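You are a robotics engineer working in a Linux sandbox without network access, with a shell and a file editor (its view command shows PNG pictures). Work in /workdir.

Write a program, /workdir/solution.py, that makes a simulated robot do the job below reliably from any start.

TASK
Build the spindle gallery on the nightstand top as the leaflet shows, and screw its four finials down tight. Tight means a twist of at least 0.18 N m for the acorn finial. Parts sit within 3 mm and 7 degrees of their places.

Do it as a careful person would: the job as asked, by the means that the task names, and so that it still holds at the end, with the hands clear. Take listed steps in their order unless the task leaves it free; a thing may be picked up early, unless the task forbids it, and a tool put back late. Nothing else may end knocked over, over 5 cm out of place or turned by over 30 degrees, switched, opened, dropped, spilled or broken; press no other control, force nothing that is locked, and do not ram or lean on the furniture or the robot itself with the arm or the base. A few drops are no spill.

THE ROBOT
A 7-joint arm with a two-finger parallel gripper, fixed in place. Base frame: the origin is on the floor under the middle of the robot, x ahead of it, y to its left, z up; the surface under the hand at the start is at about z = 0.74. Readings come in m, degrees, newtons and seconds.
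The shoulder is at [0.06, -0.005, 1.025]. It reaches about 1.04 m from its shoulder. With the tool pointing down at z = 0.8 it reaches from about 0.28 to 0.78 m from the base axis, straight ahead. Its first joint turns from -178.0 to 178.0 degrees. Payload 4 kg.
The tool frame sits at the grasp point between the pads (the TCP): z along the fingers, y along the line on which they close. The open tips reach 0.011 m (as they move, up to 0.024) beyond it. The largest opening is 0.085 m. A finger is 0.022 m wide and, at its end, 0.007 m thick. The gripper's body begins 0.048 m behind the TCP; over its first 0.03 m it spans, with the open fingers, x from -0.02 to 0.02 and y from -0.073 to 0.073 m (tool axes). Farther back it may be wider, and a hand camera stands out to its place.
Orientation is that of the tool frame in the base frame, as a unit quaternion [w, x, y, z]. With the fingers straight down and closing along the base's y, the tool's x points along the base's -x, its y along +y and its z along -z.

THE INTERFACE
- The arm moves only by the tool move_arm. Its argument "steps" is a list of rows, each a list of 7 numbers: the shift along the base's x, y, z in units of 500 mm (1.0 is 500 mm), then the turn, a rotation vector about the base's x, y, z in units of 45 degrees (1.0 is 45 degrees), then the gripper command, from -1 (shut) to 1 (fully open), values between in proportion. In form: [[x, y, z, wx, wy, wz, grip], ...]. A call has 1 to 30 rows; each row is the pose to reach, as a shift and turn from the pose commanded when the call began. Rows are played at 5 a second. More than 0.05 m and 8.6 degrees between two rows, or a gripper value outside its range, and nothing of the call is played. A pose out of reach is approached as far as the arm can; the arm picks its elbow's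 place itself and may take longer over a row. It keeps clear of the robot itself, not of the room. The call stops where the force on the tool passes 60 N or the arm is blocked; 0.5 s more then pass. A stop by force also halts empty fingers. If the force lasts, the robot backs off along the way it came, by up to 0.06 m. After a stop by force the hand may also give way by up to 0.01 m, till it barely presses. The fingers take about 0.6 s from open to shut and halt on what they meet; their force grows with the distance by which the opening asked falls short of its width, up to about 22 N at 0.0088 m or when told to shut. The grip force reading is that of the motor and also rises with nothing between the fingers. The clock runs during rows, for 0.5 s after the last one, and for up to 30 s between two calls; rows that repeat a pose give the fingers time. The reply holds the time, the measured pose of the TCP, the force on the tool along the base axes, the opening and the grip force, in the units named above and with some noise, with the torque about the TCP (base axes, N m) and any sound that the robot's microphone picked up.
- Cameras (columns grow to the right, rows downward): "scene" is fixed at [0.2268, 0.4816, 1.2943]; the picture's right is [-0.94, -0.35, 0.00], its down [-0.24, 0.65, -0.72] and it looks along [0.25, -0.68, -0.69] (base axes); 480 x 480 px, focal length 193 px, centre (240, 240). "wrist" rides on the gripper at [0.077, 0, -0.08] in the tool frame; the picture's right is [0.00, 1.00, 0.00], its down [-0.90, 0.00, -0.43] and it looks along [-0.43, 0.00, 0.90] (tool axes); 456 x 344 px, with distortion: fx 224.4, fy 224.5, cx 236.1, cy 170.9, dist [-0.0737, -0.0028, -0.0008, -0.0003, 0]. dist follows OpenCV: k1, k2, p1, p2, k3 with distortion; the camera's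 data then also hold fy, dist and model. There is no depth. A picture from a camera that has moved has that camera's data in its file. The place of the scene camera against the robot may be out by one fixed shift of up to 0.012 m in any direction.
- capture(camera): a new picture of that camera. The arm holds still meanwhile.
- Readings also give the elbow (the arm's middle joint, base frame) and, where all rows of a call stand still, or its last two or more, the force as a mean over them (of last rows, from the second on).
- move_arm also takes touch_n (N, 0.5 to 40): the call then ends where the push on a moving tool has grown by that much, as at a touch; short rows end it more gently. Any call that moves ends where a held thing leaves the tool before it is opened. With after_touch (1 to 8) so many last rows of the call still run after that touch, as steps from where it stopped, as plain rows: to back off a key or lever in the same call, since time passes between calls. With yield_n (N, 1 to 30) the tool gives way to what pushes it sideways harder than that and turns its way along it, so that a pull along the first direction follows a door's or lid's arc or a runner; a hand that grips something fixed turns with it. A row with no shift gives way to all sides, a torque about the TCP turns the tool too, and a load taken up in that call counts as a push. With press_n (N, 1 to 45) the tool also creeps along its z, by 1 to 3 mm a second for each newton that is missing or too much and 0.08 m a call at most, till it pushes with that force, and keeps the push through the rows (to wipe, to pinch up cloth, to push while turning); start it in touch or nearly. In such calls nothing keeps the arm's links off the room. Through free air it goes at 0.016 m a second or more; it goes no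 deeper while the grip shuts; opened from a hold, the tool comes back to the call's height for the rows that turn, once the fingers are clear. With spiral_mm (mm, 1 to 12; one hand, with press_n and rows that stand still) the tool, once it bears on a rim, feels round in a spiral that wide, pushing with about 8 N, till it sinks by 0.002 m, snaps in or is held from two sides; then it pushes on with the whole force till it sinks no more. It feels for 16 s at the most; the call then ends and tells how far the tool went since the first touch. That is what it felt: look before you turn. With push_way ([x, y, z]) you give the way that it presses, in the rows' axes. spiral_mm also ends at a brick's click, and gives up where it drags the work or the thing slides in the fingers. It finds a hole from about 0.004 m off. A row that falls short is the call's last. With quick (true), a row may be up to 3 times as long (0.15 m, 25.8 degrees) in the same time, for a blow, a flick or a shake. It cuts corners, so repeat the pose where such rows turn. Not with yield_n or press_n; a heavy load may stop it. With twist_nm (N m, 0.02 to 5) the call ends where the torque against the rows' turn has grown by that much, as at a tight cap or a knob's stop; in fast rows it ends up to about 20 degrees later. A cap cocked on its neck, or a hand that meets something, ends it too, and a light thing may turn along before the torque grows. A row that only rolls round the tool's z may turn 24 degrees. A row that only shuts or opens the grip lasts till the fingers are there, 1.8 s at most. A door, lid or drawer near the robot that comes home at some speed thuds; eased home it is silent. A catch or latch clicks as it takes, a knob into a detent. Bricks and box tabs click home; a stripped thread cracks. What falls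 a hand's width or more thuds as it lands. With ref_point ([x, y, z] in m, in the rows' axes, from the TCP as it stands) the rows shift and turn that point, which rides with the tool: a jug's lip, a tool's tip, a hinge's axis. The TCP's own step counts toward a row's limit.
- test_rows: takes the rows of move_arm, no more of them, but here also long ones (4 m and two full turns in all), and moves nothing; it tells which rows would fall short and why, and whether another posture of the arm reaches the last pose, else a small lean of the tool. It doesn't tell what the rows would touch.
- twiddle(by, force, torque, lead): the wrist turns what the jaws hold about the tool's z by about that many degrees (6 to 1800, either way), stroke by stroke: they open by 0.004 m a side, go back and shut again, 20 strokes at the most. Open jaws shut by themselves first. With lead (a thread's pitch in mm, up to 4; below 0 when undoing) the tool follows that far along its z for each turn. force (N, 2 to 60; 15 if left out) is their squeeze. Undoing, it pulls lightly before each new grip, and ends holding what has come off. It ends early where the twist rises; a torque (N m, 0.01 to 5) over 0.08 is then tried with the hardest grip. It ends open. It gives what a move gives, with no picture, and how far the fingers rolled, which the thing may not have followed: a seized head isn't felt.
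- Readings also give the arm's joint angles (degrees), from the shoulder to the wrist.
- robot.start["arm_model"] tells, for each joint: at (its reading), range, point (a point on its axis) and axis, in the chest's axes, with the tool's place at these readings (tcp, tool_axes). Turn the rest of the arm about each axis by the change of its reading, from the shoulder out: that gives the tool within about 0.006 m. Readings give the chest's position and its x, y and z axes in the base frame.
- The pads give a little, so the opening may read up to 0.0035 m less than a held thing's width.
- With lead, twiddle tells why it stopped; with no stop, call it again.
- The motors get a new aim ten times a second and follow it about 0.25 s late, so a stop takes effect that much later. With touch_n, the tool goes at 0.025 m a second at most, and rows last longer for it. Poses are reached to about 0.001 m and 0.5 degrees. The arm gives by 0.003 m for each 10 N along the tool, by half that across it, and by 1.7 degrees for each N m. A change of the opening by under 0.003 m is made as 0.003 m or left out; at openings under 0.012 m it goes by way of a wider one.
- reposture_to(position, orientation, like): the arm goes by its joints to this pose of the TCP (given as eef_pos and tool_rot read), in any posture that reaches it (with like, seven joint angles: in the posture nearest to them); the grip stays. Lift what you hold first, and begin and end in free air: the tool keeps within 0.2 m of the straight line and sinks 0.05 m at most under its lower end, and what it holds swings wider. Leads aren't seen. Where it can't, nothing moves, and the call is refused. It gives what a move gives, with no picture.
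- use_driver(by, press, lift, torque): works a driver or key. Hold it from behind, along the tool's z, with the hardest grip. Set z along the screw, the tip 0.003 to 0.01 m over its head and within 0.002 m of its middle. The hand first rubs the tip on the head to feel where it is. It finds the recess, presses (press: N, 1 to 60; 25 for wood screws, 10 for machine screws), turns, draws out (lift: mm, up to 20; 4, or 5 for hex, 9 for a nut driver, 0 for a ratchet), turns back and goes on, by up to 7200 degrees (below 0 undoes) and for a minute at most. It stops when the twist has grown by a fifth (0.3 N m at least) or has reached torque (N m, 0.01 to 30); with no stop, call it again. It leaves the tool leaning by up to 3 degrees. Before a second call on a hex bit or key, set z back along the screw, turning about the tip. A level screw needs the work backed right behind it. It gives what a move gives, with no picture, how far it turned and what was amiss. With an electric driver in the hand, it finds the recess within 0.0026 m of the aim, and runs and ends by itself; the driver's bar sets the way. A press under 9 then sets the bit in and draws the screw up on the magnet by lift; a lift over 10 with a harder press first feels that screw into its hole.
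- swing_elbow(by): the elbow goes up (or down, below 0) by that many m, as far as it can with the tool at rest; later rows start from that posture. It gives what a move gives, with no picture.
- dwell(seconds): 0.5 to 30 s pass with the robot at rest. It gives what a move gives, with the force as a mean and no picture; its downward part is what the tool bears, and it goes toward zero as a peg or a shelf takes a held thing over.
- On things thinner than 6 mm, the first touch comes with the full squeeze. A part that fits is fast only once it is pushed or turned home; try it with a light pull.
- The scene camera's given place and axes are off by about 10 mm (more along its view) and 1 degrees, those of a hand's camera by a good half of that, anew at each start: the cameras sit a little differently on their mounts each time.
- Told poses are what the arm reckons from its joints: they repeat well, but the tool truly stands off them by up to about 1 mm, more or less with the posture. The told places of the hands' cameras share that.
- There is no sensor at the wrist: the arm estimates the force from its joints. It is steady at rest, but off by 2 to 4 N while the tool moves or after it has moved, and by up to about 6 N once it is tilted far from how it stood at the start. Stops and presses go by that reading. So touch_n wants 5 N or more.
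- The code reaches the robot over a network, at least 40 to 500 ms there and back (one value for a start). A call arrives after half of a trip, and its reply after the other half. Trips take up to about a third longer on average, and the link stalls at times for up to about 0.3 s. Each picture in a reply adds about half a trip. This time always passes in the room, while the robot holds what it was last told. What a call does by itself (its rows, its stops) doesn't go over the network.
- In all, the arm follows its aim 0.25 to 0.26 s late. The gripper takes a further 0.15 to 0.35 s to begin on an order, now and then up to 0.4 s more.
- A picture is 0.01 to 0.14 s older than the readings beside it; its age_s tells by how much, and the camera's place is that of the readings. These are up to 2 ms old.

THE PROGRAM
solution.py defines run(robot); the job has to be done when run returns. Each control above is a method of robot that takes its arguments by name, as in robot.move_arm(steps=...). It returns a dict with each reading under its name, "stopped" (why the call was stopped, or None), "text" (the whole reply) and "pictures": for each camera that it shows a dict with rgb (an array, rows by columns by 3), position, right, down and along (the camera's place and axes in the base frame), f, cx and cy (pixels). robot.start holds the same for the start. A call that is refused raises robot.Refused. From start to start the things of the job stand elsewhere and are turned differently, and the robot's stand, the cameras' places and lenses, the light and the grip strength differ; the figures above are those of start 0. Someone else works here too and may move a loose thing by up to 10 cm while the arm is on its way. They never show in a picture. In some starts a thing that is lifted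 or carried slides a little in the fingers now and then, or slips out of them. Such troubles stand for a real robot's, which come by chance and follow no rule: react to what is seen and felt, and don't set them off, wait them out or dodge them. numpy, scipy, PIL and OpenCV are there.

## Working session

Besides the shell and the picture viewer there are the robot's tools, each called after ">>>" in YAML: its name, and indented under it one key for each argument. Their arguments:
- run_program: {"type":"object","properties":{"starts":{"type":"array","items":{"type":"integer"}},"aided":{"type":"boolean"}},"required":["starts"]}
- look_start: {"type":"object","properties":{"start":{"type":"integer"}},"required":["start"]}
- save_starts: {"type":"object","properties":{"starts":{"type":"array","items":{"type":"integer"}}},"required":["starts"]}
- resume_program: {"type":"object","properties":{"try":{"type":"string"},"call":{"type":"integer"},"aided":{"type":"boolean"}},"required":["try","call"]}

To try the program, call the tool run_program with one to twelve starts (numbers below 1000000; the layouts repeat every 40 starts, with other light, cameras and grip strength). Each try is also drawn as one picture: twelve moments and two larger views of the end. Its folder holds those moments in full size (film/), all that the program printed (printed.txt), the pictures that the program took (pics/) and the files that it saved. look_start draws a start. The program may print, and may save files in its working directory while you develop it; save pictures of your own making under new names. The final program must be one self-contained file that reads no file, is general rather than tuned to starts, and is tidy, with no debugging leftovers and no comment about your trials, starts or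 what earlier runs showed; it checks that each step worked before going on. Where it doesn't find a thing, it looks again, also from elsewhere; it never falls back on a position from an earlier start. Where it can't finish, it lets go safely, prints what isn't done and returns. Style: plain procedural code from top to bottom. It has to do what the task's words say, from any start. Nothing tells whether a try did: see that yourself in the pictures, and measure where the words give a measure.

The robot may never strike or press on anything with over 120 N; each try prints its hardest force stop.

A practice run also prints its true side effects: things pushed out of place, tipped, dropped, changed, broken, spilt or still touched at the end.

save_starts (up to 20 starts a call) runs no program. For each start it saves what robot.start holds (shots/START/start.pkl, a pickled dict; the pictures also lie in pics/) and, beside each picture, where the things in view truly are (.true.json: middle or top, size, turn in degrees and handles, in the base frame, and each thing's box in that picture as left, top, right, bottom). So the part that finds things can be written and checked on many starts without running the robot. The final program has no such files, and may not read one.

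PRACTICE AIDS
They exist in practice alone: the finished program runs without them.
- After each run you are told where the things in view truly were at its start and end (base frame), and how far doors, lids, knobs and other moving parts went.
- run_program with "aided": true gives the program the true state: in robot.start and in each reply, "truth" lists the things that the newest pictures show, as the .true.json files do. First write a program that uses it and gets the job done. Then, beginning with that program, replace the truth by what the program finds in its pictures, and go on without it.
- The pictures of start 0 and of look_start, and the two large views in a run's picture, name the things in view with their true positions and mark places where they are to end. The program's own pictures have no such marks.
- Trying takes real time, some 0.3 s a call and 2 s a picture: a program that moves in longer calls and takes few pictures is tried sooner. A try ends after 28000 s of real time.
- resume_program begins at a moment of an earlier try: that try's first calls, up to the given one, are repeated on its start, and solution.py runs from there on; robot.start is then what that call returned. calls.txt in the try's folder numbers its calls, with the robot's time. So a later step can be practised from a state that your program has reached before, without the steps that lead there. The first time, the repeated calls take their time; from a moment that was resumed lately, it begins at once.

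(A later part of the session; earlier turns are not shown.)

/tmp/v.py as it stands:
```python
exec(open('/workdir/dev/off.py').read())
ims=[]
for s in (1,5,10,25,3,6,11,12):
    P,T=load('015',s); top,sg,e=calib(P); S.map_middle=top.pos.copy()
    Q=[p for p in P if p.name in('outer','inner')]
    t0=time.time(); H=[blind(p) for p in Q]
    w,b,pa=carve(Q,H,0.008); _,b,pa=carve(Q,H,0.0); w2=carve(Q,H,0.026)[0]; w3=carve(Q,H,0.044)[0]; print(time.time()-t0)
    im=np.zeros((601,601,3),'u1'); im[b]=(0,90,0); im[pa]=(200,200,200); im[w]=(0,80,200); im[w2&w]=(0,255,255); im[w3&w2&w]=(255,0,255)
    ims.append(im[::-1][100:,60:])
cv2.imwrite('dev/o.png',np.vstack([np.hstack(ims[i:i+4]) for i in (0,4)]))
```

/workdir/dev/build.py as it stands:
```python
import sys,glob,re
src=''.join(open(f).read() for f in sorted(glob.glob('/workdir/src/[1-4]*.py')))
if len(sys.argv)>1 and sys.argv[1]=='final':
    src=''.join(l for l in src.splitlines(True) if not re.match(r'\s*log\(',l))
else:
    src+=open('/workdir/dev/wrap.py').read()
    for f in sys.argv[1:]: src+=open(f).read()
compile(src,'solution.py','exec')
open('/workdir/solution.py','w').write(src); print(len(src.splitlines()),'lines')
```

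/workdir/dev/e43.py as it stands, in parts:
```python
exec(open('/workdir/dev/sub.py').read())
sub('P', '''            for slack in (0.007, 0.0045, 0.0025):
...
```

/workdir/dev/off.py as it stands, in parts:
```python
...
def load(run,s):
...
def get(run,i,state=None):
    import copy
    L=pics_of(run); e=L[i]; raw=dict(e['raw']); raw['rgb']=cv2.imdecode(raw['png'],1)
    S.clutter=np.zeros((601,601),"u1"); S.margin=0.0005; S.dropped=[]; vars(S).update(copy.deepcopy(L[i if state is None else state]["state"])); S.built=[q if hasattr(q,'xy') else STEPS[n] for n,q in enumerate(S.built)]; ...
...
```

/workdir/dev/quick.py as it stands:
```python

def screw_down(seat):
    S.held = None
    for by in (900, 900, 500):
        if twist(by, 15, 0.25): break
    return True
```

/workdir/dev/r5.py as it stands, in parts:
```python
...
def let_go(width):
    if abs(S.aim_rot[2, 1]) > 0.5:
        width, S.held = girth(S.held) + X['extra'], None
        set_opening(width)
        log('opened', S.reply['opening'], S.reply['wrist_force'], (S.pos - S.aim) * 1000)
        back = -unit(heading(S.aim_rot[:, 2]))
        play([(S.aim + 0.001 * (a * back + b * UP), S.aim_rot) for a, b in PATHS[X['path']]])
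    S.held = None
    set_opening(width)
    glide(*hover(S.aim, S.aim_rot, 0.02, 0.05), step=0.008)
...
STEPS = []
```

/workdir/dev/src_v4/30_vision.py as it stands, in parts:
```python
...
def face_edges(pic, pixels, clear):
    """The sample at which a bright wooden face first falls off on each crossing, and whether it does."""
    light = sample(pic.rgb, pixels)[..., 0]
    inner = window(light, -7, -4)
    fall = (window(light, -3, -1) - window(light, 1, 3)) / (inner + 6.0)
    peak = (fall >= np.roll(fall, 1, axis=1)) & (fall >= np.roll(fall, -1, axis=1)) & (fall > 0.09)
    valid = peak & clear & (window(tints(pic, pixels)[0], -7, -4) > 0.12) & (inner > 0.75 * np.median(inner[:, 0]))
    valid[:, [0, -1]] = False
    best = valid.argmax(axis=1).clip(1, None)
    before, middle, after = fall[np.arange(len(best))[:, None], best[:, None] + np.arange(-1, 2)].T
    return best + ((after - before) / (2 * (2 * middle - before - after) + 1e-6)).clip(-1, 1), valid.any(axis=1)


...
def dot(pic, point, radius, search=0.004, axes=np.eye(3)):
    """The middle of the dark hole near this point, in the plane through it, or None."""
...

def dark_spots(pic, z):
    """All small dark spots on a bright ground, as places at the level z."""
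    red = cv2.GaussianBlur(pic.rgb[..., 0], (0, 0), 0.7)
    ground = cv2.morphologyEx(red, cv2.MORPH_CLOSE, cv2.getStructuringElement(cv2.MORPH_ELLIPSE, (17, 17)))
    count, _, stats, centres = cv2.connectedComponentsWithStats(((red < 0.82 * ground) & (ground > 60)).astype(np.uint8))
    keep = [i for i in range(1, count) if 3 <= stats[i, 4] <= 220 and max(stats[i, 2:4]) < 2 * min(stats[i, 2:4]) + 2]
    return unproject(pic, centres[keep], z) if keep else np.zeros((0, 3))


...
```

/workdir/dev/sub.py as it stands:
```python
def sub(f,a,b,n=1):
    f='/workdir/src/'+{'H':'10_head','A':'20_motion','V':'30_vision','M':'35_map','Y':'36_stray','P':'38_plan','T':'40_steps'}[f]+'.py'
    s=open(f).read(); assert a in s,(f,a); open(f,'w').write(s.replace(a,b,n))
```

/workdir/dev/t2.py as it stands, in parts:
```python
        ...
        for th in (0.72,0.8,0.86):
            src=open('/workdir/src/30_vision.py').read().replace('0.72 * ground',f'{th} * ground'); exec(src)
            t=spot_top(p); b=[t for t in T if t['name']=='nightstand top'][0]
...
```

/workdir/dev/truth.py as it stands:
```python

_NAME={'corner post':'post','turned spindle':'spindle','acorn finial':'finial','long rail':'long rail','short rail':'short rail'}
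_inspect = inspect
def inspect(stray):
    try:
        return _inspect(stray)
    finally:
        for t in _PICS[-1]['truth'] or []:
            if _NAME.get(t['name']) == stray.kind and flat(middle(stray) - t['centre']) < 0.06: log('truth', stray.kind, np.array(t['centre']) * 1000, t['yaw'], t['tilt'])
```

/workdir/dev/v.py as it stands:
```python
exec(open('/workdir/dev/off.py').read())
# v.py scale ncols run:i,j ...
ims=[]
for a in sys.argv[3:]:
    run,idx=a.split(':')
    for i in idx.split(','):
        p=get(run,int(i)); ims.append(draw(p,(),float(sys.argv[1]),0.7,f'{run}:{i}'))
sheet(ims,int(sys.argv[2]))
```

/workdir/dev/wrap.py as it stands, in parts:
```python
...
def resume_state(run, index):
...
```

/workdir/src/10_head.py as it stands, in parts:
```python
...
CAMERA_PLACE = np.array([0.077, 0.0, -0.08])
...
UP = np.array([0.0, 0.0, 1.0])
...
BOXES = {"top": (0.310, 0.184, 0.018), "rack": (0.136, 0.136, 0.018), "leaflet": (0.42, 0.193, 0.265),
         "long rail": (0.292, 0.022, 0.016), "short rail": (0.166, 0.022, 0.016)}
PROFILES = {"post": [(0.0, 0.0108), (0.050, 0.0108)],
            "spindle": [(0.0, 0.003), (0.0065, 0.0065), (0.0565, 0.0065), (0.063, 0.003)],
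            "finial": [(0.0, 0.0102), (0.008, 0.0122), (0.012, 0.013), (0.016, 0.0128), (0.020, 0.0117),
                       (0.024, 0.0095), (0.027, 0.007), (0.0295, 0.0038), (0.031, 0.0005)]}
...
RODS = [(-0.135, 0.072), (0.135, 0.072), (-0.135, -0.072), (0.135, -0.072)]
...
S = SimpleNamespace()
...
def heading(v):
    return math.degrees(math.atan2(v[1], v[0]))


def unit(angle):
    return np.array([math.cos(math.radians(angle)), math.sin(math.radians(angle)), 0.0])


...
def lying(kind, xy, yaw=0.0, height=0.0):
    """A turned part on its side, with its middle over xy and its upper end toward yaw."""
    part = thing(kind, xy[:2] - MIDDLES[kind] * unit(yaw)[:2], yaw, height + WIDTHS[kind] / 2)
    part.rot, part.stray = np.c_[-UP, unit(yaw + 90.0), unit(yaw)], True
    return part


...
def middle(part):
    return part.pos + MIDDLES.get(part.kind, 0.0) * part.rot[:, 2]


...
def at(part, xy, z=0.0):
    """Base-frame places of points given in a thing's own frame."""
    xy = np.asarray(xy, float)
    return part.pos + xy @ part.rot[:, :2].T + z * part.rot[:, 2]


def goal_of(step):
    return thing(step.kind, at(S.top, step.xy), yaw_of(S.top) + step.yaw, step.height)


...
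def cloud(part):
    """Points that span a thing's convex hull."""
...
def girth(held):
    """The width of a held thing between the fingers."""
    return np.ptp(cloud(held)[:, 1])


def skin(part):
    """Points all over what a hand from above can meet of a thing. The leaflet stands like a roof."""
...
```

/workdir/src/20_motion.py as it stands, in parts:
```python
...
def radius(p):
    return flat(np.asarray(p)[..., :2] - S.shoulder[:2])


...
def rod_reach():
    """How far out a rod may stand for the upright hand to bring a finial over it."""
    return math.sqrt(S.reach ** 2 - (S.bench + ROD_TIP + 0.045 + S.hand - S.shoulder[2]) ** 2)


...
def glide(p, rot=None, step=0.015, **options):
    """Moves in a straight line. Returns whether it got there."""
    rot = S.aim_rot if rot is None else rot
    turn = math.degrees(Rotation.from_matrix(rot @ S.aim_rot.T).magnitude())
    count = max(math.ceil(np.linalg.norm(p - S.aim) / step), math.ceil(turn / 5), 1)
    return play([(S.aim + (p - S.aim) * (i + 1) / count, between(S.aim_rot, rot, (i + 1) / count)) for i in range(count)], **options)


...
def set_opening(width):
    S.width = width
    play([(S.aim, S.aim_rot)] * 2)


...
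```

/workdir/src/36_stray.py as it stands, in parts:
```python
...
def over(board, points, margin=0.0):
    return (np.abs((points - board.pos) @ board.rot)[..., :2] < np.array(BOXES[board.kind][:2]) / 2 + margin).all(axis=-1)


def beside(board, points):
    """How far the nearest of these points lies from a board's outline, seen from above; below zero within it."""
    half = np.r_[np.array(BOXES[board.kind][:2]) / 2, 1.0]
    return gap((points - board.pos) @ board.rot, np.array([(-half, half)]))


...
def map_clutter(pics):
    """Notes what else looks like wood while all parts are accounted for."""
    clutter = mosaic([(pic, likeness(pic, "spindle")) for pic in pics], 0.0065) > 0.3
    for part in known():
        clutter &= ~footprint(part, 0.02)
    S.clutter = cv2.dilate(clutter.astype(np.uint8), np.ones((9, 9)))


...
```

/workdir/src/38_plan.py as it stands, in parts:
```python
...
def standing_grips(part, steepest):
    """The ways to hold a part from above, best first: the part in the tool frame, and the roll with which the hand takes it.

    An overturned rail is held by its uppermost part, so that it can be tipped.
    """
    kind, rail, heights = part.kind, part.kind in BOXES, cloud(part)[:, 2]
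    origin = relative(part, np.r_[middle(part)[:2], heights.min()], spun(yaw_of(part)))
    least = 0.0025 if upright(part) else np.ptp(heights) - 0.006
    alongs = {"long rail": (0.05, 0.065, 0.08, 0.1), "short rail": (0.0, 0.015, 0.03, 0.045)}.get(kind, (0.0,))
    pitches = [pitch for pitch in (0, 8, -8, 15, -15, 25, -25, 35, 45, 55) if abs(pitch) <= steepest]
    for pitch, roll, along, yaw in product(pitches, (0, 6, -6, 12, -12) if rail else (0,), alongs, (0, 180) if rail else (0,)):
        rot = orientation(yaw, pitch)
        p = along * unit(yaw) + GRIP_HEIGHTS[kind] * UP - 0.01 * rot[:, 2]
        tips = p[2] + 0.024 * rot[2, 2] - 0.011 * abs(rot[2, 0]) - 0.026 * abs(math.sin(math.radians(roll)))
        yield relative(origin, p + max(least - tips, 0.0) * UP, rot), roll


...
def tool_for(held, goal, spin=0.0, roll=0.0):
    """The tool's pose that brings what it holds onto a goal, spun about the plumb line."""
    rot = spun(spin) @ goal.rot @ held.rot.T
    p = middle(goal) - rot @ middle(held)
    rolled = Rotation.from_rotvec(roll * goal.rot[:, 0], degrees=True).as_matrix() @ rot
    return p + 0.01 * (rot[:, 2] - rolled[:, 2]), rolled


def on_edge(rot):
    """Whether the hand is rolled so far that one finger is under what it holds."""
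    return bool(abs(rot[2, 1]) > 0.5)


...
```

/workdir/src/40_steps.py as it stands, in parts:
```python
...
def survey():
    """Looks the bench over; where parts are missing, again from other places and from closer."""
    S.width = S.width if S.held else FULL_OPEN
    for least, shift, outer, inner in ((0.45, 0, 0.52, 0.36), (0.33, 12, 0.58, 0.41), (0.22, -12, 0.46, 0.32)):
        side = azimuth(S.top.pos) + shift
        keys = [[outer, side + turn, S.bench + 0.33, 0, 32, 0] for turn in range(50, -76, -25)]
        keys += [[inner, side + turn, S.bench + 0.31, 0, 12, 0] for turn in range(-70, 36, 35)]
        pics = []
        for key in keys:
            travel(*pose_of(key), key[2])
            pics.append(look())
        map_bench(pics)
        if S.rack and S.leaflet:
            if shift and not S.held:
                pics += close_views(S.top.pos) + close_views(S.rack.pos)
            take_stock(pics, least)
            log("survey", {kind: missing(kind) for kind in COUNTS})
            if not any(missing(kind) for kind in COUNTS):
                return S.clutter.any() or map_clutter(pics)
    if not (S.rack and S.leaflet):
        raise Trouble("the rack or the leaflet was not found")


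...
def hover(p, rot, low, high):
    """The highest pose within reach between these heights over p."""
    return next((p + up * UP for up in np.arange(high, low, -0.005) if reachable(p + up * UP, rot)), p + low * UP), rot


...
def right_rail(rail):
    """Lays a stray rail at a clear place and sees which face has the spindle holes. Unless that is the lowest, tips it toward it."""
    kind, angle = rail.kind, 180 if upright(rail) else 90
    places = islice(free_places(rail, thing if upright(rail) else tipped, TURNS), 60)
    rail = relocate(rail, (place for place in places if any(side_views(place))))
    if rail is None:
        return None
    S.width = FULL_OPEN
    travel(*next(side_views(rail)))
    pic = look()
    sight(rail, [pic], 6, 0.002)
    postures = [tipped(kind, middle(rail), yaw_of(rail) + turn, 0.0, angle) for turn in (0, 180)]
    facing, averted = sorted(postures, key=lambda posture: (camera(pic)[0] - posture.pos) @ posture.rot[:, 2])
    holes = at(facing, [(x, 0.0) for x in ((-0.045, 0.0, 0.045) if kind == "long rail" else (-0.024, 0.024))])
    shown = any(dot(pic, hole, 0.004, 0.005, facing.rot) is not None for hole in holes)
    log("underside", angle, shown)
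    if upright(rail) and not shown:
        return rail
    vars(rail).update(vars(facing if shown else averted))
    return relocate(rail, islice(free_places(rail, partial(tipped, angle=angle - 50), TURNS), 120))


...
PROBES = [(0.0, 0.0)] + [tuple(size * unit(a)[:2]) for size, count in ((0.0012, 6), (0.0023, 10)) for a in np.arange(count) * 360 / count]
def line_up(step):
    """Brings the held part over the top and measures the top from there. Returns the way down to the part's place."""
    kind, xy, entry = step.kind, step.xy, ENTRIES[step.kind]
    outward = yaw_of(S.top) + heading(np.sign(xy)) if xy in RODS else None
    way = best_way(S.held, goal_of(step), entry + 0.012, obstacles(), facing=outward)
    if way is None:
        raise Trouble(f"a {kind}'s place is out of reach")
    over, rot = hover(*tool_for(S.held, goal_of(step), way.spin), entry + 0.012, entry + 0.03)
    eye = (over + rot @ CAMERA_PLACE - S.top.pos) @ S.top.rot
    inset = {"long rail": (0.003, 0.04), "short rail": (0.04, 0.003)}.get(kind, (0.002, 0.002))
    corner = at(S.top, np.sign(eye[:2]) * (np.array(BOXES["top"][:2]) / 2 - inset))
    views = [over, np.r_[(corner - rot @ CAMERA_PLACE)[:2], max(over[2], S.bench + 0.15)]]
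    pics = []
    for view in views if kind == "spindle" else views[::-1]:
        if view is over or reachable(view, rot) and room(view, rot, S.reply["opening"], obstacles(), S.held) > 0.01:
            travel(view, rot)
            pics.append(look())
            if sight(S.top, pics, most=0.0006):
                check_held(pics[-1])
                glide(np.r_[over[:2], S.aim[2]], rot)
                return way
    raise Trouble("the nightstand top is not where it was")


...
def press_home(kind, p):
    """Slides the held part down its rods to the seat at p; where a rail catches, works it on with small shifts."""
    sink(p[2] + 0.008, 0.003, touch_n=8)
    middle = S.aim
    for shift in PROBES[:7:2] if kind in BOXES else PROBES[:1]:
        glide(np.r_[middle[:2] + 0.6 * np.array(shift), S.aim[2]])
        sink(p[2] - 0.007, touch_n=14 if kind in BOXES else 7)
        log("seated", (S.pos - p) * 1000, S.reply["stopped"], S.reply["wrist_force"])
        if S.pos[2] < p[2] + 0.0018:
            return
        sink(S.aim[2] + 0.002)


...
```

```bash
cd /workdir && cp -r src dev/src_v5 && python3 - <<'E'
exec(open('/workdir/dev/sub.py').read())
sub('P',"np.ptp(heights) - 0.006","np.ptp(heights) - 0.0085")
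sub('T',"angle=angle - 50","angle=angle - 42")
sub('T',"""    if abs(S.aim_rot[2, 1]) > 0.5:
        width, S.held = girth(S.held) + 0.003, None
        set_opening(width)
        glide(S.aim - 0.03 * unit(heading(S.aim_rot[:, 2])), step=0.002)
""","""    if on_edge(S.aim_rot):
        width, S.held = girth(S.held) + 0.003, None
        set_opening(width)
        glide(S.aim + 0.0016 * UP - 0.005 * unit(heading(S.aim_rot[:, 2])), step=0.001)
        glide(S.aim - 0.013 * unit(heading(S.aim_rot[:, 2])), step=0.001)
""")
sub('P',"    return bool(abs(rot[2, 1]) > 0.5)","    return bool(abs(rot[2, 1]) > 0.5)")
sub('T',"""                return S.clutter.any() or map_clutter(pics)
""","""                if not S.clutter.any():
                    map_clutter(pics)
                return
""")
sub('T',"""    middle = S.aim
    for shift in PROBES[:7:2] if kind in BOXES else PROBES[:1]:
        glide(np.r_[middle[:2] + 0.6""","""    centre = S.aim
    for shift in PROBES[:7:2] if kind in BOXES else PROBES[:1]:
        glide(np.r_[centre[:2] + 0.6""")
sub('V',"before, middle, after = fall","before, crest, after = fall")
sub('V',"(2 * middle - before - after)","(2 * crest - before - after)")
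sub('T',"""    over, rot = hover(*tool_for(S.held, goal_of(step), way.spin), entry + 0.012, entry + 0.03)
    eye = (over + rot""","""    above, rot = hover(*tool_for(S.held, goal_of(step), way.spin), entry + 0.012, entry + 0.03)
    eye = (above + rot""")
sub('T',"views = [over, np.r_[(corner - rot @ CAMERA_PLACE)[:2], max(over[2], S.bench + 0.15)]]","views = [above, np.r_[(corner - rot @ CAMERA_PLACE)[:2], max(above[2], S.bench + 0.15)]]")
sub('T',"if view is over or","if view is above or")
sub('T',"glide(np.r_[over[:2], S.aim[2]], rot)","glide(np.r_[above[:2], S.aim[2]], rot)")
E
grep -n "def dot" -A3 src/30_vision.py; grep -n "radius" src/30_vision.py | head -20; python3 -c "import pyflakes" ; grep -n "" runs/034_start27/log.txt | tail -40 | cut -c1-170
```

```text
186:def dot(pic, point, radius, search=0.004, axes=np.eye(3)):
187-    """The middle of the dark hole near this point, in the plane through it, or None."""
188-    cell = radius / 8
189-    half = int((search + 2 * radius) / cell)
186:def dot(pic, point, radius, search=0.004, axes=np.eye(3)):
188:    cell = radius / 8
189:    half = int((search + 2 * radius) / cell)
203:    steps = np.linspace(0.3, 1.6, 27) * radius
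218:            trust = good / (1 + ((rim - design @ shift) / (0.08 * radius)) ** 2)
220:    return centre if abs(shift[2] / radius - 1) < 0.3 and trust.mean() > 0.5 else None
330:[c1367 p431] truth spindle [119. 614. 747.] 135.0 90
331:[c1367 p431] survey {'post': 0, 'spindle': 1, 'long rail': 0, 'short rail': 0, 'finial': 0}
332:[c1387 p441] leaflet 0.887
333:[c1401 p447] found spindle [121.92 614.57 746.5 ] 0.398 lying stray
334:[c1401 p447] truth spindle [411. 546. 783.] 51 180
335:[c1401 p447] truth spindle [119. 614. 747.] 135.0 90
336:[c1401 p447] survey {'post': 0, 'spindle': 0, 'long rail': 0, 'short rail': 0, 'finial': 0}
337:[c1408 p450] inspect spindle [122.72 614.57 746.5 ] 44.5 0.622 lying 3
338:[c1415 p453] inspect spindle [123.52 614.57 746.5 ] 44.5 0.622 lying 3
339:[c1421 p453] blocked [-0.69  0.25 10.56] stopped in row 9: TOUCH (0.6 -1.3 0.6) {'worth': np.float64(-0.003724401619174685), 'free': np.float64(-0.0021723632180598237
340:[c1422 p453] TROUBLE something is in the way at a spindle
341:[c1422 p453] STEP spindle (0.135 -0.024) 8 2987.4
342:[c1443 p463] leaflet 0.876
343:[c1443 p463] truth spindle [411. 546. 783.] 51 180
344:[c1443 p463] truth spindle [119. 614. 747.] 135.0 90
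345:[c1443 p463] survey {'post': 0, 'spindle': 1, 'long rail': 0, 'short rail': 0, 'finial': 0}
346:[c1463 p473] leaflet 0.888
347:[c1477 p479] found spindle [121.92 614.87 746.5 ] 0.398 lying stray
348:[c1477 p479] truth spindle [411. 546. 783.] 51 180
349:[c1477 p479] truth spindle [119. 614. 747.] 135.0 90
350:[c1477 p479] survey {'post': 0, 'spindle': 0, 'long rail': 0, 'short rail': 0, 'finial': 0}
351:[c1484 p482] inspect spindle [123.12 614.87 746.5 ] 45.5 0.627 lying 3
352:[c1491 p485] inspect spindle [123.12 614.87 746.5 ] 45.5 0.627 lying 3
353:[c1495 p485] blocked [-0.03  0.38 15.59] stopped in row 7: TOUCH (1.1 -1.8 1.2) {'worth': np.float64(-0.004285635136490443), 'free': np.float64(-0.002467364304983866)
354:[c1496 p485] TROUBLE something is in the way at a spindle
355:[c1496 p485] STEP spindle (0.135 -0.024) 9 3160.5
356:[c1516 p495] leaflet 0.872
357:[c1516 p495] truth spindle [411. 546. 783.] 51 180
358:[c1516 p495] truth spindle [119. 614. 747.] 135.0 90
359:[c1516 p495] survey {'post': 0, 'spindle': 1, 'long rail': 0, 'short rail': 0, 'finial': 0}
360:[c1536 p505] leaflet 0.884
361:[c1550 p511] found spindle [123.52 613.27 746.5 ] 0.392 lying stray
362:[c1550 p511] truth spindle [411. 546. 783.] 51 180
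363:[c1550 p511] truth spindle [119. 614. 747.] 135.0 90
364:[c1550 p511] survey {'post': 0, 'spindle': 0, 'long rail': 0, 'short rail': 0, 'finial': 0}
365:[c1557 p514] inspect spindle [123.52 615.27 746.5 ] 45.5 0.617 lying 3
366:[c1564 p517] inspect spindle [123.52 614.47 746.5 ] 45.5 0.603 lying 3
367:[c1567 p517] blocked [0.79 1.05 9.88] stopped in row 9: TOUCH (1.5 -2.2 1.9) {'worth': np.float64(-0.0038472862253674297), 'free': np.float64(-0.00232007701800227), '
368:[c1568 p517] TROUBLE something is in the way at a spindle
369:[c1569 p517] END 3336.0 cpu 463.2Traceback (most recent call last):
  File "<string>", line 1, in <module>
    import pyflakes
ModuleNotFoundError: No module named 'pyflakes'
```

```bash
cd /workdir && python3 - <<'E'
import re
f='/workdir/src/30_vision.py'
s=open(f).read()
a=s.index('def dot('); b=s.index('def dark_spots')
s=s[:a]+re.sub(r'\bradius\b','size',s[a:b]).replace('"""The middle of the dark hole near this point, in the plane through it, or None."""','"""The middle of the dark hole with this radius near a point, in the plane through it, or None."""')+s[b:]
open(f,'w').write(s)
E
cat > dev/r7.py <<'E'

resume_state('034_start27', 447)
def after_resume():
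    S.dropped = ['spindle']; S.shaken = True; S.misses = []
    S.taken = None
    del STEPS[14:]
E
python3 dev/build.py dev/truth.py dev/quick.py dev/r7.py; sed -n 1399,1403p runs/034_start27/calls.txt | cut -c1-150; python3 - <<'E'
import pickle
P=pickle.load(open('/workdir/runs/034_start27/pics.pkl','rb'))
print(P[447]['call'], list(P[447]['state'].keys()))
E
```

```text
1736 lines
1399 2907.9 s capture
1400 2912.5 s move_arm
1401 2912.6 s capture
1402 2925.2 s move_arm
1403 2925.2 s capture
1401 ['bias', 'mount', 'bench', 'top', 'rack', 'leaflet', 'held', 'taken', 'loose', 'built', 'tight', 'offsets', 'misses', 'margin', 'shaken', 'rot', 'pos', 'aim', 'aim_rot', 'width', 'shoulder', 'upper', 'fore', 'hand', 'reach', 'bench_tint', 'home', 'map_middle']
```

>>> resume_program:
  try: "034_start27"
  call: 1401
  aided: true

```text
start 27: the program ran to its end; ended at 4460 s after 666 calls; force stops 0; side effects: none; picture: runs/045_start27/film.png
truly, at the start (base frame, m): nightstand top middle [0.296, 0.559, 0.787], turned -45.0 degrees; corner post middle [0.58, 0.407, 0.765], turned 158.0 degrees; corner post middle [0.571, 0.306, 0.765], turned 137.0 degrees; corner post middle [0.463, 0.181, 0.765], turned -48.0 degrees; corner post middle [0.609, 0.239, 0.765], turned -116.0 degrees; turned spindle middle [0.018, 0.682, 0.783], turned -45.0 degrees; turned spindle middle [0.049, 0.651, 0.783], turned -45.0 degrees; turned spindle middle [0.081, 0.619, 0.783], turned -45.0 degrees; turned spindle middle [0.049, 0.714, 0.783], turned -45.0 degrees; turned spindle middle [0.081, 0.682, 0.783], turned -45.0 degrees; turned spindle middle [0.113, 0.651, 0.783], turned -45.0 degrees; turned spindle middle [0.081, 0.746, 0.783], turned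 -45.0 degrees; turned spindle middle [0.113, 0.714, 0.783], turned -45.0 degrees; turned spindle middle [0.145, 0.682, 0.783], turned -45.0 degrees; long rail middle [0.21, 0.441, 0.748], turned 127.0 degrees; short rail middle [0.47, 0.364, 0.748], turned 40.0 degrees
truly, at the end (base frame, m): nightstand top middle [0.296, 0.559, 0.787], turned -45.0 degrees; corner post middle [0.34, 0.413, 0.783], turned 15.0 degrees; corner post middle [0.442, 0.514, 0.783], turned 101.0 degrees; corner post middle [0.253, 0.706, 0.783], turned 10.0 degrees; corner post middle [0.15, 0.604, 0.783], turned 42.0 degrees; turned spindle middle [0.411, 0.546, 0.783], turned 51.0 degrees; turned spindle middle [0.316, 0.642, 0.783], turned -55.0 degrees; turned spindle middle [0.285, 0.674, 0.783], turned -37.0 degrees; turned spindle middle [0.119, 0.614, 0.747], turned 135.0 degrees; turned spindle middle [0.379, 0.577, 0.783], turned -47.0 degrees; turned spindle middle [0.348, 0.61, 0.783], turned -46.0 degrees; turned spindle middle [0.409, 0.48, 0.783], turned -83.0 degrees; turned spindle middle [0.184, 0.638, 0.783], turned -56.0 degrees; turned spindle middle [0.219, 0.672, 0.783], turned -56.0 degrees; long rail middle [0.568, 0.21, 0.748], turned 98.0 degrees; short rail middle [0.47, 0.364, 0.748], turned 40.0 degrees
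Trouble: no spindle is to be found.
Trouble: something is in the way at a spindle.
Trouble: something is in the way at a spindle.
Trouble: something is in the way at a spindle.
Trouble: something is in the way at a spindle.
Trouble: something is in the way at a spindle.
Trouble: something is in the way at a spindle.
Trouble: something is in the way at a spindle.
Trouble: something is in the way at a spindle.
Trouble: something is in the way at a spindle.
Stopped: a spindle could not be put in its place.
Not done: the spindle at (0.135, -0.024) on the top.
Not done: the long rail at (0.0, 0.072) on the top.
12 built; 10 troubles; [c666 p288] END 4459.6 cpu 298.9
```

```bash
cd /workdir && grep -E "found|inspect|blocked|pull|gripped" runs/045_start27/log.txt | head -20 | cut -c1-250; python3 dev/v.py 2 3 045_start27:26,27,28
```

```text
[c1 p0] TROUBLE no spindle is to be found
[c55 p26] found spindle [121.62 614.27 746.5 ] 0.374 lying stray
[c62 p29] inspect spindle [122.82 615.07 746.5 ] 44.5 0.622 lying 3
[c69 p32] inspect spindle [123.62 615.07 746.5 ] 44.5 0.626 lying 3
[c73 p32] blocked [-0.2   0.7  15.55] stopped in row 7: TOUCH (2.6 -2.2 1) {'worth': np.float64(-0.00403274096690527), 'free': np.float64(-0.002240798822662312), 'spin': 180, 'roll': 0, 'width': np.float64(0.022)}
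[c128 p58] found spindle [121.92 614.07 746.5 ] 0.386 lying stray
[c135 p61] inspect spindle [123.52 614.87 746.5 ] 45.5 0.626 lying 3
[c142 p64] inspect spindle [122.72 614.87 746.5 ] 44.3 0.614 lying 3
[c149 p64] blocked [-0.43  0.21 15.74] stopped in row 7: TOUCH (2.2 -1.4 -0.4) {'worth': np.float64(-0.0034257211999124356), 'free': np.float64(-0.0016529558320771652), 'spin': 180, 'roll': 0, 'width': np.float64(0.022)}
[c204 p90] found spindle [121.62 614.27 746.5 ] 0.377 lying stray
[c211 p93] inspect spindle [122.82 615.07 746.5 ] 44.5 0.637 lying 3
[c218 p96] inspect spindle [122.82 615.07 746.5 ] 45.7 0.619 lying 3
[c222 p96] blocked [-0.47  0.74 15.52] stopped in row 8: TOUCH (4.1 -2.2 0.8) {'worth': np.float64(-0.004043305605716875), 'free': np.float64(-0.0022200997699325063), 'spin': 180, 'roll': 0, 'width': np.float64(0.022)}
[c277 p122] found spindle [122.42 614.27 746.5 ] 0.381 lying stray
[c284 p125] inspect spindle [123.22 615.07 746.5 ] 45.1 0.616 lying 3
[c291 p128] inspect spindle [121.62 615.07 746.5 ] 46.4 0.602 lying 3
[c295 p128] blocked [-0.3  -0.01 15.47] stopped in row 8: TOUCH (2.8 -1.5 1.3) {'worth': np.float64(-0.003709332735299906), 'free': np.float64(-0.0018723697173519682), 'spin': 180, 'roll': 0, 'width': np.float64(0.022)}
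[c350 p154] found spindle [123.52 614.07 746.5 ] 0.371 lying stray
[c357 p157] inspect spindle [122.72 615.27 746.5 ] 44.3 0.618 lying 3
[c364 p160] inspect spindle [123.52 615.27 746.5 ] 44.3 0.618 lying 3
```

View /workdir/dev/o.png

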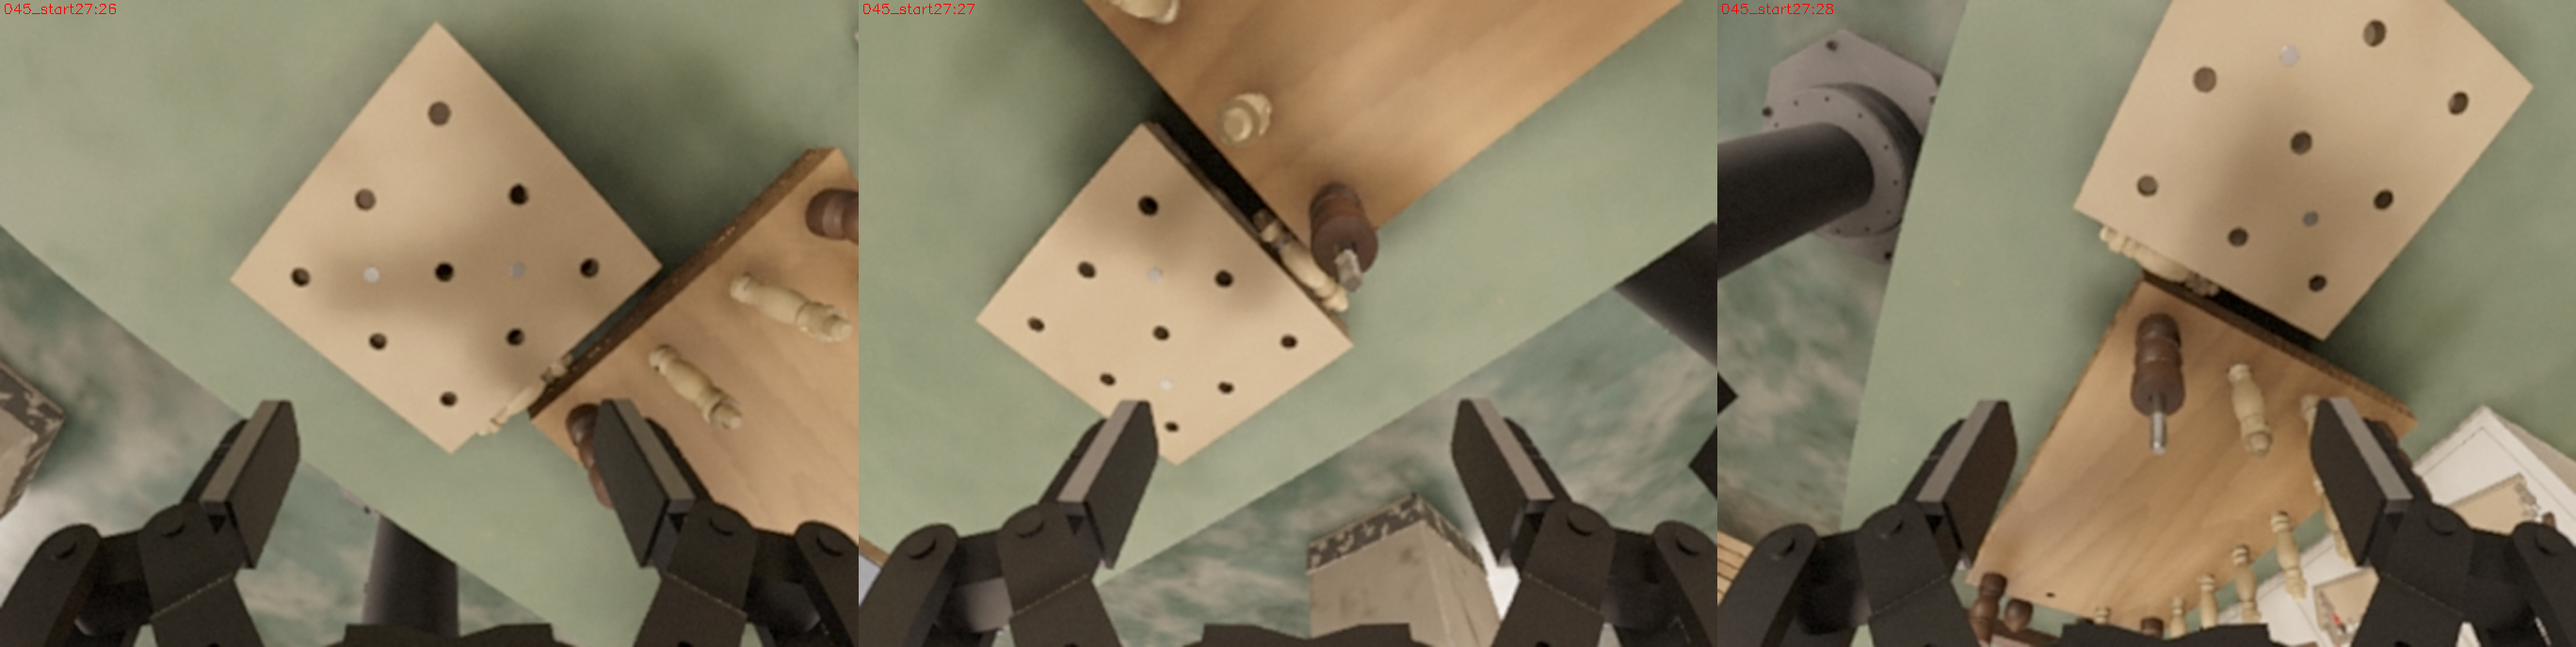

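```bash
cd /workdir && cat dev/off.py | head -40; cat > dev/t50.py <<'E'
exec(open('/workdir/dev/off.py').read())
pic=get('045_start27',32,True)
part=lying('spindle',np.array([0.1236,0.615]),44.5); S.loose.append(part)
print([(q.kind,q.stray,q.hole) for q in S.loose])
print('beside',beside(S.top,skin(part)), over(S.top,middle(part)), rod_reach(), radius(at(S.top,RODS)), S.home, S.top.pos)
others = np.vstack([cloud(p) if p.kind in PROFILES else skin(p) for p in [S.rack, S.leaflet, *S.loose]])
print(beside(S.top,others), [ (p.kind, round(beside(S.top,skin(p)),4)) for p in [S.rack, S.leaflet, *S.loose]])
E
python3 dev/t50.py
```

```text
import pickle,glob,sys,time
for f in sorted(glob.glob('/workdir/src/[1-4]*.py')): exec(compile(open(f).read(),f,'exec'))
np.set_printoptions(precision=2,suppress=True,linewidth=220)
def load(run,s):
    L=pickle.load(open(f'/workdir/runs/{run}_start{s}/log.pkl','rb'))
    P=[]
    for l in L:
        if 'dist' in l[1]:
            p=picture(l[1],l[2]['opening']); p.name=l[0]; p.truth=l[3]; P.append(p)
    T={(t['name'],tuple(t['centre'])):t for l in L for t in l[3] or []}
    S.top=S.rack=S.leaflet=S.held=None; S.loose,S.built=[],[]; S.upper,S.fore,S.hand,S.reach=0.4208,0.3145,0.3095,0.7273; S.mount=np.zeros(6); S.bench=0.74; S.shoulder=np.array([0.06,0,1.025])
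    return P,list(T.values())
def calib(P):
    top=next(t for t in (spot_top(p) for p in P if p.name=='outer') if t is not None)
    sg=[]
    for p in P:
        if p.name=='cal':
            seen=sight_holes(p,top)
            if seen: sg.append((p,seen)); e=adjust_mount(sg,top)
    learn_bench_tint([p for p,_ in sg],top)
    return top,sg,e
def log(*a): pass
_C={}
def pics_of(run):
    if run not in _C: _C[run]=pickle.load(open(glob.glob(f'/workdir/runs/{run}/pics.pkl')[0],'rb'))
    return _C[run]
def get(run,i,state=None):
    import copy
    L=pics_of(run); e=L[i]; raw=dict(e['raw']); raw['rgb']=cv2.imdecode(raw['png'],1)
    S.clutter=np.zeros((601,601),"u1"); S.margin=0.0005; S.dropped=[]; vars(S).update(copy.deepcopy(L[i if state is None else state]["state"])); S.built=[q if hasattr(q,'xy') else STEPS[n] for n,q in enumerate(S.built)]; p=picture(raw,e['opening']); p.truth=e['truth']; return p
def draw(p,things=(),sc=2,gam=0.8,label=''):
    im=cv2.resize((255*(p.rgb[...,::-1]/255)**gam).astype('u1'),None,fx=sc,fy=sc,interpolation=cv2.INTER_CUBIC)
    for t in things:
        for u in project(p,outline(p,cloud(t))[0]): cv2.circle(im,tuple(int(round(v)) for v in np.clip((u+0.5)*sc-0.5,-9,9999)),1,(255,0,255),-1)
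    cv2.putText(im,label,(3,14),0,0.5,(0,0,255),1)
    return im
def sheet(ims,nc,out='/workdir/dev/o.png'):
    H=max(i.shape[0] for i in ims);W=max(i.shape[1] for i in ims)
    ims=[cv2.copyMakeBorder(i,0,H-i.shape[0],0,W-i.shape[1],0) for i in ims]
    while len(ims)%nc: ims.append(ims[0]*0)
[('short rail', False, None), ('short rail', False, None), ('finial', False, None), ('finial', False, None), ('finial', False, None), ('finial', False, None), ('long rail', False, None), ('spindle', True, None)]
beside 0.0008936842350513174 False 0.7085799024407736 [0.73 0.64 0.61 0.5 ] [0.3  0.56 0.74] [0.3  0.56 0.74]
0.0008936842350513174 [('rack', np.float64(0.016)), ('leaflet', np.float64(0.0452)), ('short rail', np.float64(0.0886)), ('short rail', np.float64(0.1526)), ('finial', np.float64(0.0372)), ('finial', np.float64(0.2907)), ('finial', np.float64(0.345)), ('finial', np.float64(0.02)), ('long rail', np.float64(0.1602)), ('spindle', np.float64(0.0009))]
```

```bash
cd /workdir && sed -i '/del STEPS/d' dev/r7.py && python3 dev/build.py dev/truth.py dev/quick.py dev/r7.py
```

```text
1735 lines
```

>>> resume_program:
  try: "034_start27"
  call: 1401
  aided: true

```text
start 27: the program ran to its end; ended at 4888 s after 616 calls; force stops 0; side effects: none; picture: runs/046_start27/film.png
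truly, at the start (base frame, m): nightstand top middle [0.296, 0.559, 0.787], turned -45.0 degrees; corner post middle [0.58, 0.407, 0.765], turned 158.0 degrees; corner post middle [0.571, 0.306, 0.765], turned 137.0 degrees; corner post middle [0.463, 0.181, 0.765], turned -48.0 degrees; corner post middle [0.609, 0.239, 0.765], turned -116.0 degrees; turned spindle middle [0.018, 0.682, 0.783], turned -45.0 degrees; turned spindle middle [0.049, 0.651, 0.783], turned -45.0 degrees; turned spindle middle [0.081, 0.619, 0.783], turned -45.0 degrees; turned spindle middle [0.049, 0.714, 0.783], turned -45.0 degrees; turned spindle middle [0.081, 0.682, 0.783], turned -45.0 degrees; turned spindle middle [0.113, 0.651, 0.783], turned -45.0 degrees; turned spindle middle [0.081, 0.746, 0.783], turned -45.0 degrees; turned spindle middle [0.113, 0.714, 0.783], turned -45.0 degrees; turned spindle middle [0.145, 0.682, 0.783], turned -45.0 degrees; long rail middle [0.21, 0.441, 0.748], turned 127.0 degrees; short rail middle [0.47, 0.364, 0.748], turned 40.0 degrees
truly, at the end (base frame, m): nightstand top middle [0.288, 0.54, 0.787], turned -38.0 degrees; corner post middle [0.226, 0.68, 0.783], turned 16.0 degrees; corner post middle [0.137, 0.566, 0.783], turned 49.0 degrees; turned spindle middle [0.404, 0.542, 0.783], turned 58.0 degrees; turned spindle middle [0.297, 0.624, 0.783], turned -48.0 degrees; turned spindle middle [0.261, 0.652, 0.783], turned -29.0 degrees; turned spindle middle [0.368, 0.569, 0.783], turned -41.0 degrees; turned spindle middle [0.332, 0.597, 0.783], turned -40.0 degrees; turned spindle middle [0.167, 0.604, 0.783], turned -48.0 degrees; turned spindle middle [0.196, 0.642, 0.783], turned -49.0 degrees; long rail middle [0.332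, 0.597, 0.816], turned 142.0 degrees; short rail middle [0.182, 0.623, 0.816], turned 52.0 degrees; short rail middle [0.395, 0.458, 0.816], turned 52.0 degrees; acorn finial middle [0.351, 0.4, 0.839], turned -63.0 degrees; acorn finial middle [0.137, 0.566, 0.839], turned 132.0 degrees; acorn finial middle [0.226, 0.68, 0.839], turned 127.0 degrees
Trouble: no spindle is to be found.
Trouble: the grip missed a spindle.
20 built; 2 troubles; [c616 p117] END 4887.9 cpu 71.2
```

```bash
cd /workdir && grep -E "found|inspect|blocked|pull|gripped|truth|TROUBLE|put down|STEP" runs/046_start27/log.txt | head -50 | cut -c1-180; tail -3 runs/046_start27/printed.txt | cut -c1-300
```

```text
[c1 p0] STEP spindle (0.135 -0.024) 0 2912.6
[c1 p0] TROUBLE no spindle is to be found
[c1 p0] STEP spindle (0.135 -0.024) 1 2912.6
[c55 p26] found spindle [123.22 614.27 746.5 ] 0.377 lying stray
[c62 p29] inspect spindle [123.22 615.07 746.5 ] 44.5 0.61 lying 3
[c62 p29] truth spindle [119. 614. 747.] 135.0 90
[c62 p29] pull -0.00112 -0.0202 [  6.21 -23.18   0.  ]
[c66 p29] pulled [  5.46 -21.83   0.47] None (1.2 2.4 0.3) 0.0054
[c88 p39] found spindle [121.22 613.07 746.5 ] 0.555 lying stray
[c95 p42] inspect spindle [123.22 614.27 746.5 ] 43.7 0.721 lying 3
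[c95 p42] truth spindle [119. 614. 747.] 135.0 90
[c102 p45] inspect spindle [123.22 615.07 746.5 ] 43.7 0.711 lying 3
[c102 p45] truth spindle [119. 614. 747.] 135.0 90
[c110 p45] gripped spindle -0.000764 180 0 0.072 0.0629 [-0.89  0.33  1.58] [   0.62   83.99    0.77 -130.34   15.      0.  ] 3155.4
[c115 p45] put down spindle None [-0.11  0.18  2.7 ] [ 0.44 28.43  0.76 45.22 15.    0.  ] 0.0534 stopped in row 9: TOUCH
[c124 p48] inspect spindle [449.02 208.47 746.5 ] -17.6 0.678 lying 3
[c124 p48] truth spindle [446. 209. 746.] -106.0 90
[c130 p48] gripped spindle 0.0066 0 0 0.027 0 [-0.22 -0.07 -0.17] [  0.47  24.91   0.77 -42.51 -40.     0.  ] 3204.8
[c132 p48] TROUBLE the grip missed a spindle
[c132 p48] STEP spindle (0.135 -0.024) 2 3208.1
[c187 p74] found spindle [432.02 200.97 746.5 ] 0.408 lying stray
[c195 p77] inspect spindle [432.82 200.17 746.5 ] 4.38 0.693 lying 3
[c195 p77] truth spindle [430. 200. 747.] 95 90
[c205 p77] gripped spindle 0.00467 0 0 0.027 0.0129 [ 0.32 -0.22  0.23] [  0.45  26.67   0.77 -22.29 -40.     0.  ] 3346.0
[c225 p78] put down spindle (-0.045 -0.045) [0.87 1.56 2.09] [  0.61  89.47   0.81 -54.63  50.     0.  ] 0.0312 stopped in row 19: TOUCH
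[c241 p79] gripped spindle 0.0222 40 0 0.027 0.0133 [-0.05  0.19 -0.05] [ 0.62 87.85  0.8  -3.14 -0.    0.  ] 3418.2
[c264 p81] STEP long rail (0 0.072) 0 3460.0
[c388 p85] gripped long rail 0.063 0 0 0.036 0.0221 [ 0.25  0.17 -0.03] [ 0.56 27.2   0.77 70.24 -0.    0.  ] 3777.7
[c413 p87] STEP short rail (-0.135 0) 0 3828.1
[c422 p89] gripped short rail 0.0223 0 0 0.036 0.0221 [-0.03  0.36  0.13] [ 0.55 41.39  0.77 -1.19 -0.    0.  ] 3843.8
[c446 p91] STEP short rail (0.135 0) 0 3890.2
[c458 p93] gripped short rail 0.0475 0 6 0.036 0.0221 [ 0.27 -0.55  0.51] [  0.73  32.7    0.77 -72.65  -0.     6.  ] 3909.5
[c480 p95] STEP finial (-0.135 0.072) 0 3954.5
[c480 p95] pull 0.716 0.704 [-16.97 -16.97   0.  ]
[c484 p95] pulled [-15.69 -17.22  -0.03] None (4.7 -2 -1.8) 0.0054
[c516 p106] gripped finial 0.00567 190 0 0.04 0.0252 [-0.01  0.25  0.22] [  0.53  49.33   0.77 -83.84  -0.     0.  ] 4014.8
[c534 p108] STEP finial (0.135 0.072) 0 4217.8
[c543 p109] gripped finial 0.00906 210 0 0.04 0.0255 [0.08 0.03 0.21] [  0.6   47.13   0.77 -61.65  -0.     0.  ] 4231.0
[c564 p111] STEP finial (-0.135 -0.072) 0 4449.1
[c570 p112] gripped finial 0.0546 0 0 0.04 0.0255 [-0.11  0.28 -0.25] [ 0.63 18.29  0.77  1.06 -0.    0.  ] 4459.6
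[c589 p114] STEP finial (0.135 -0.072) 0 4670.9
[c595 p115] gripped finial 1 10 0 0.04 0.0252 [0.08 0.04 0.35] [ 0.7  25.71  0.77  3.65 -0.    0.  ] 4683.2
Trouble: no spindle is to be found.
Trouble: the grip missed a spindle.
20 built; 2 troubles; [c616 p117] END 4887.9 cpu 71.2
```

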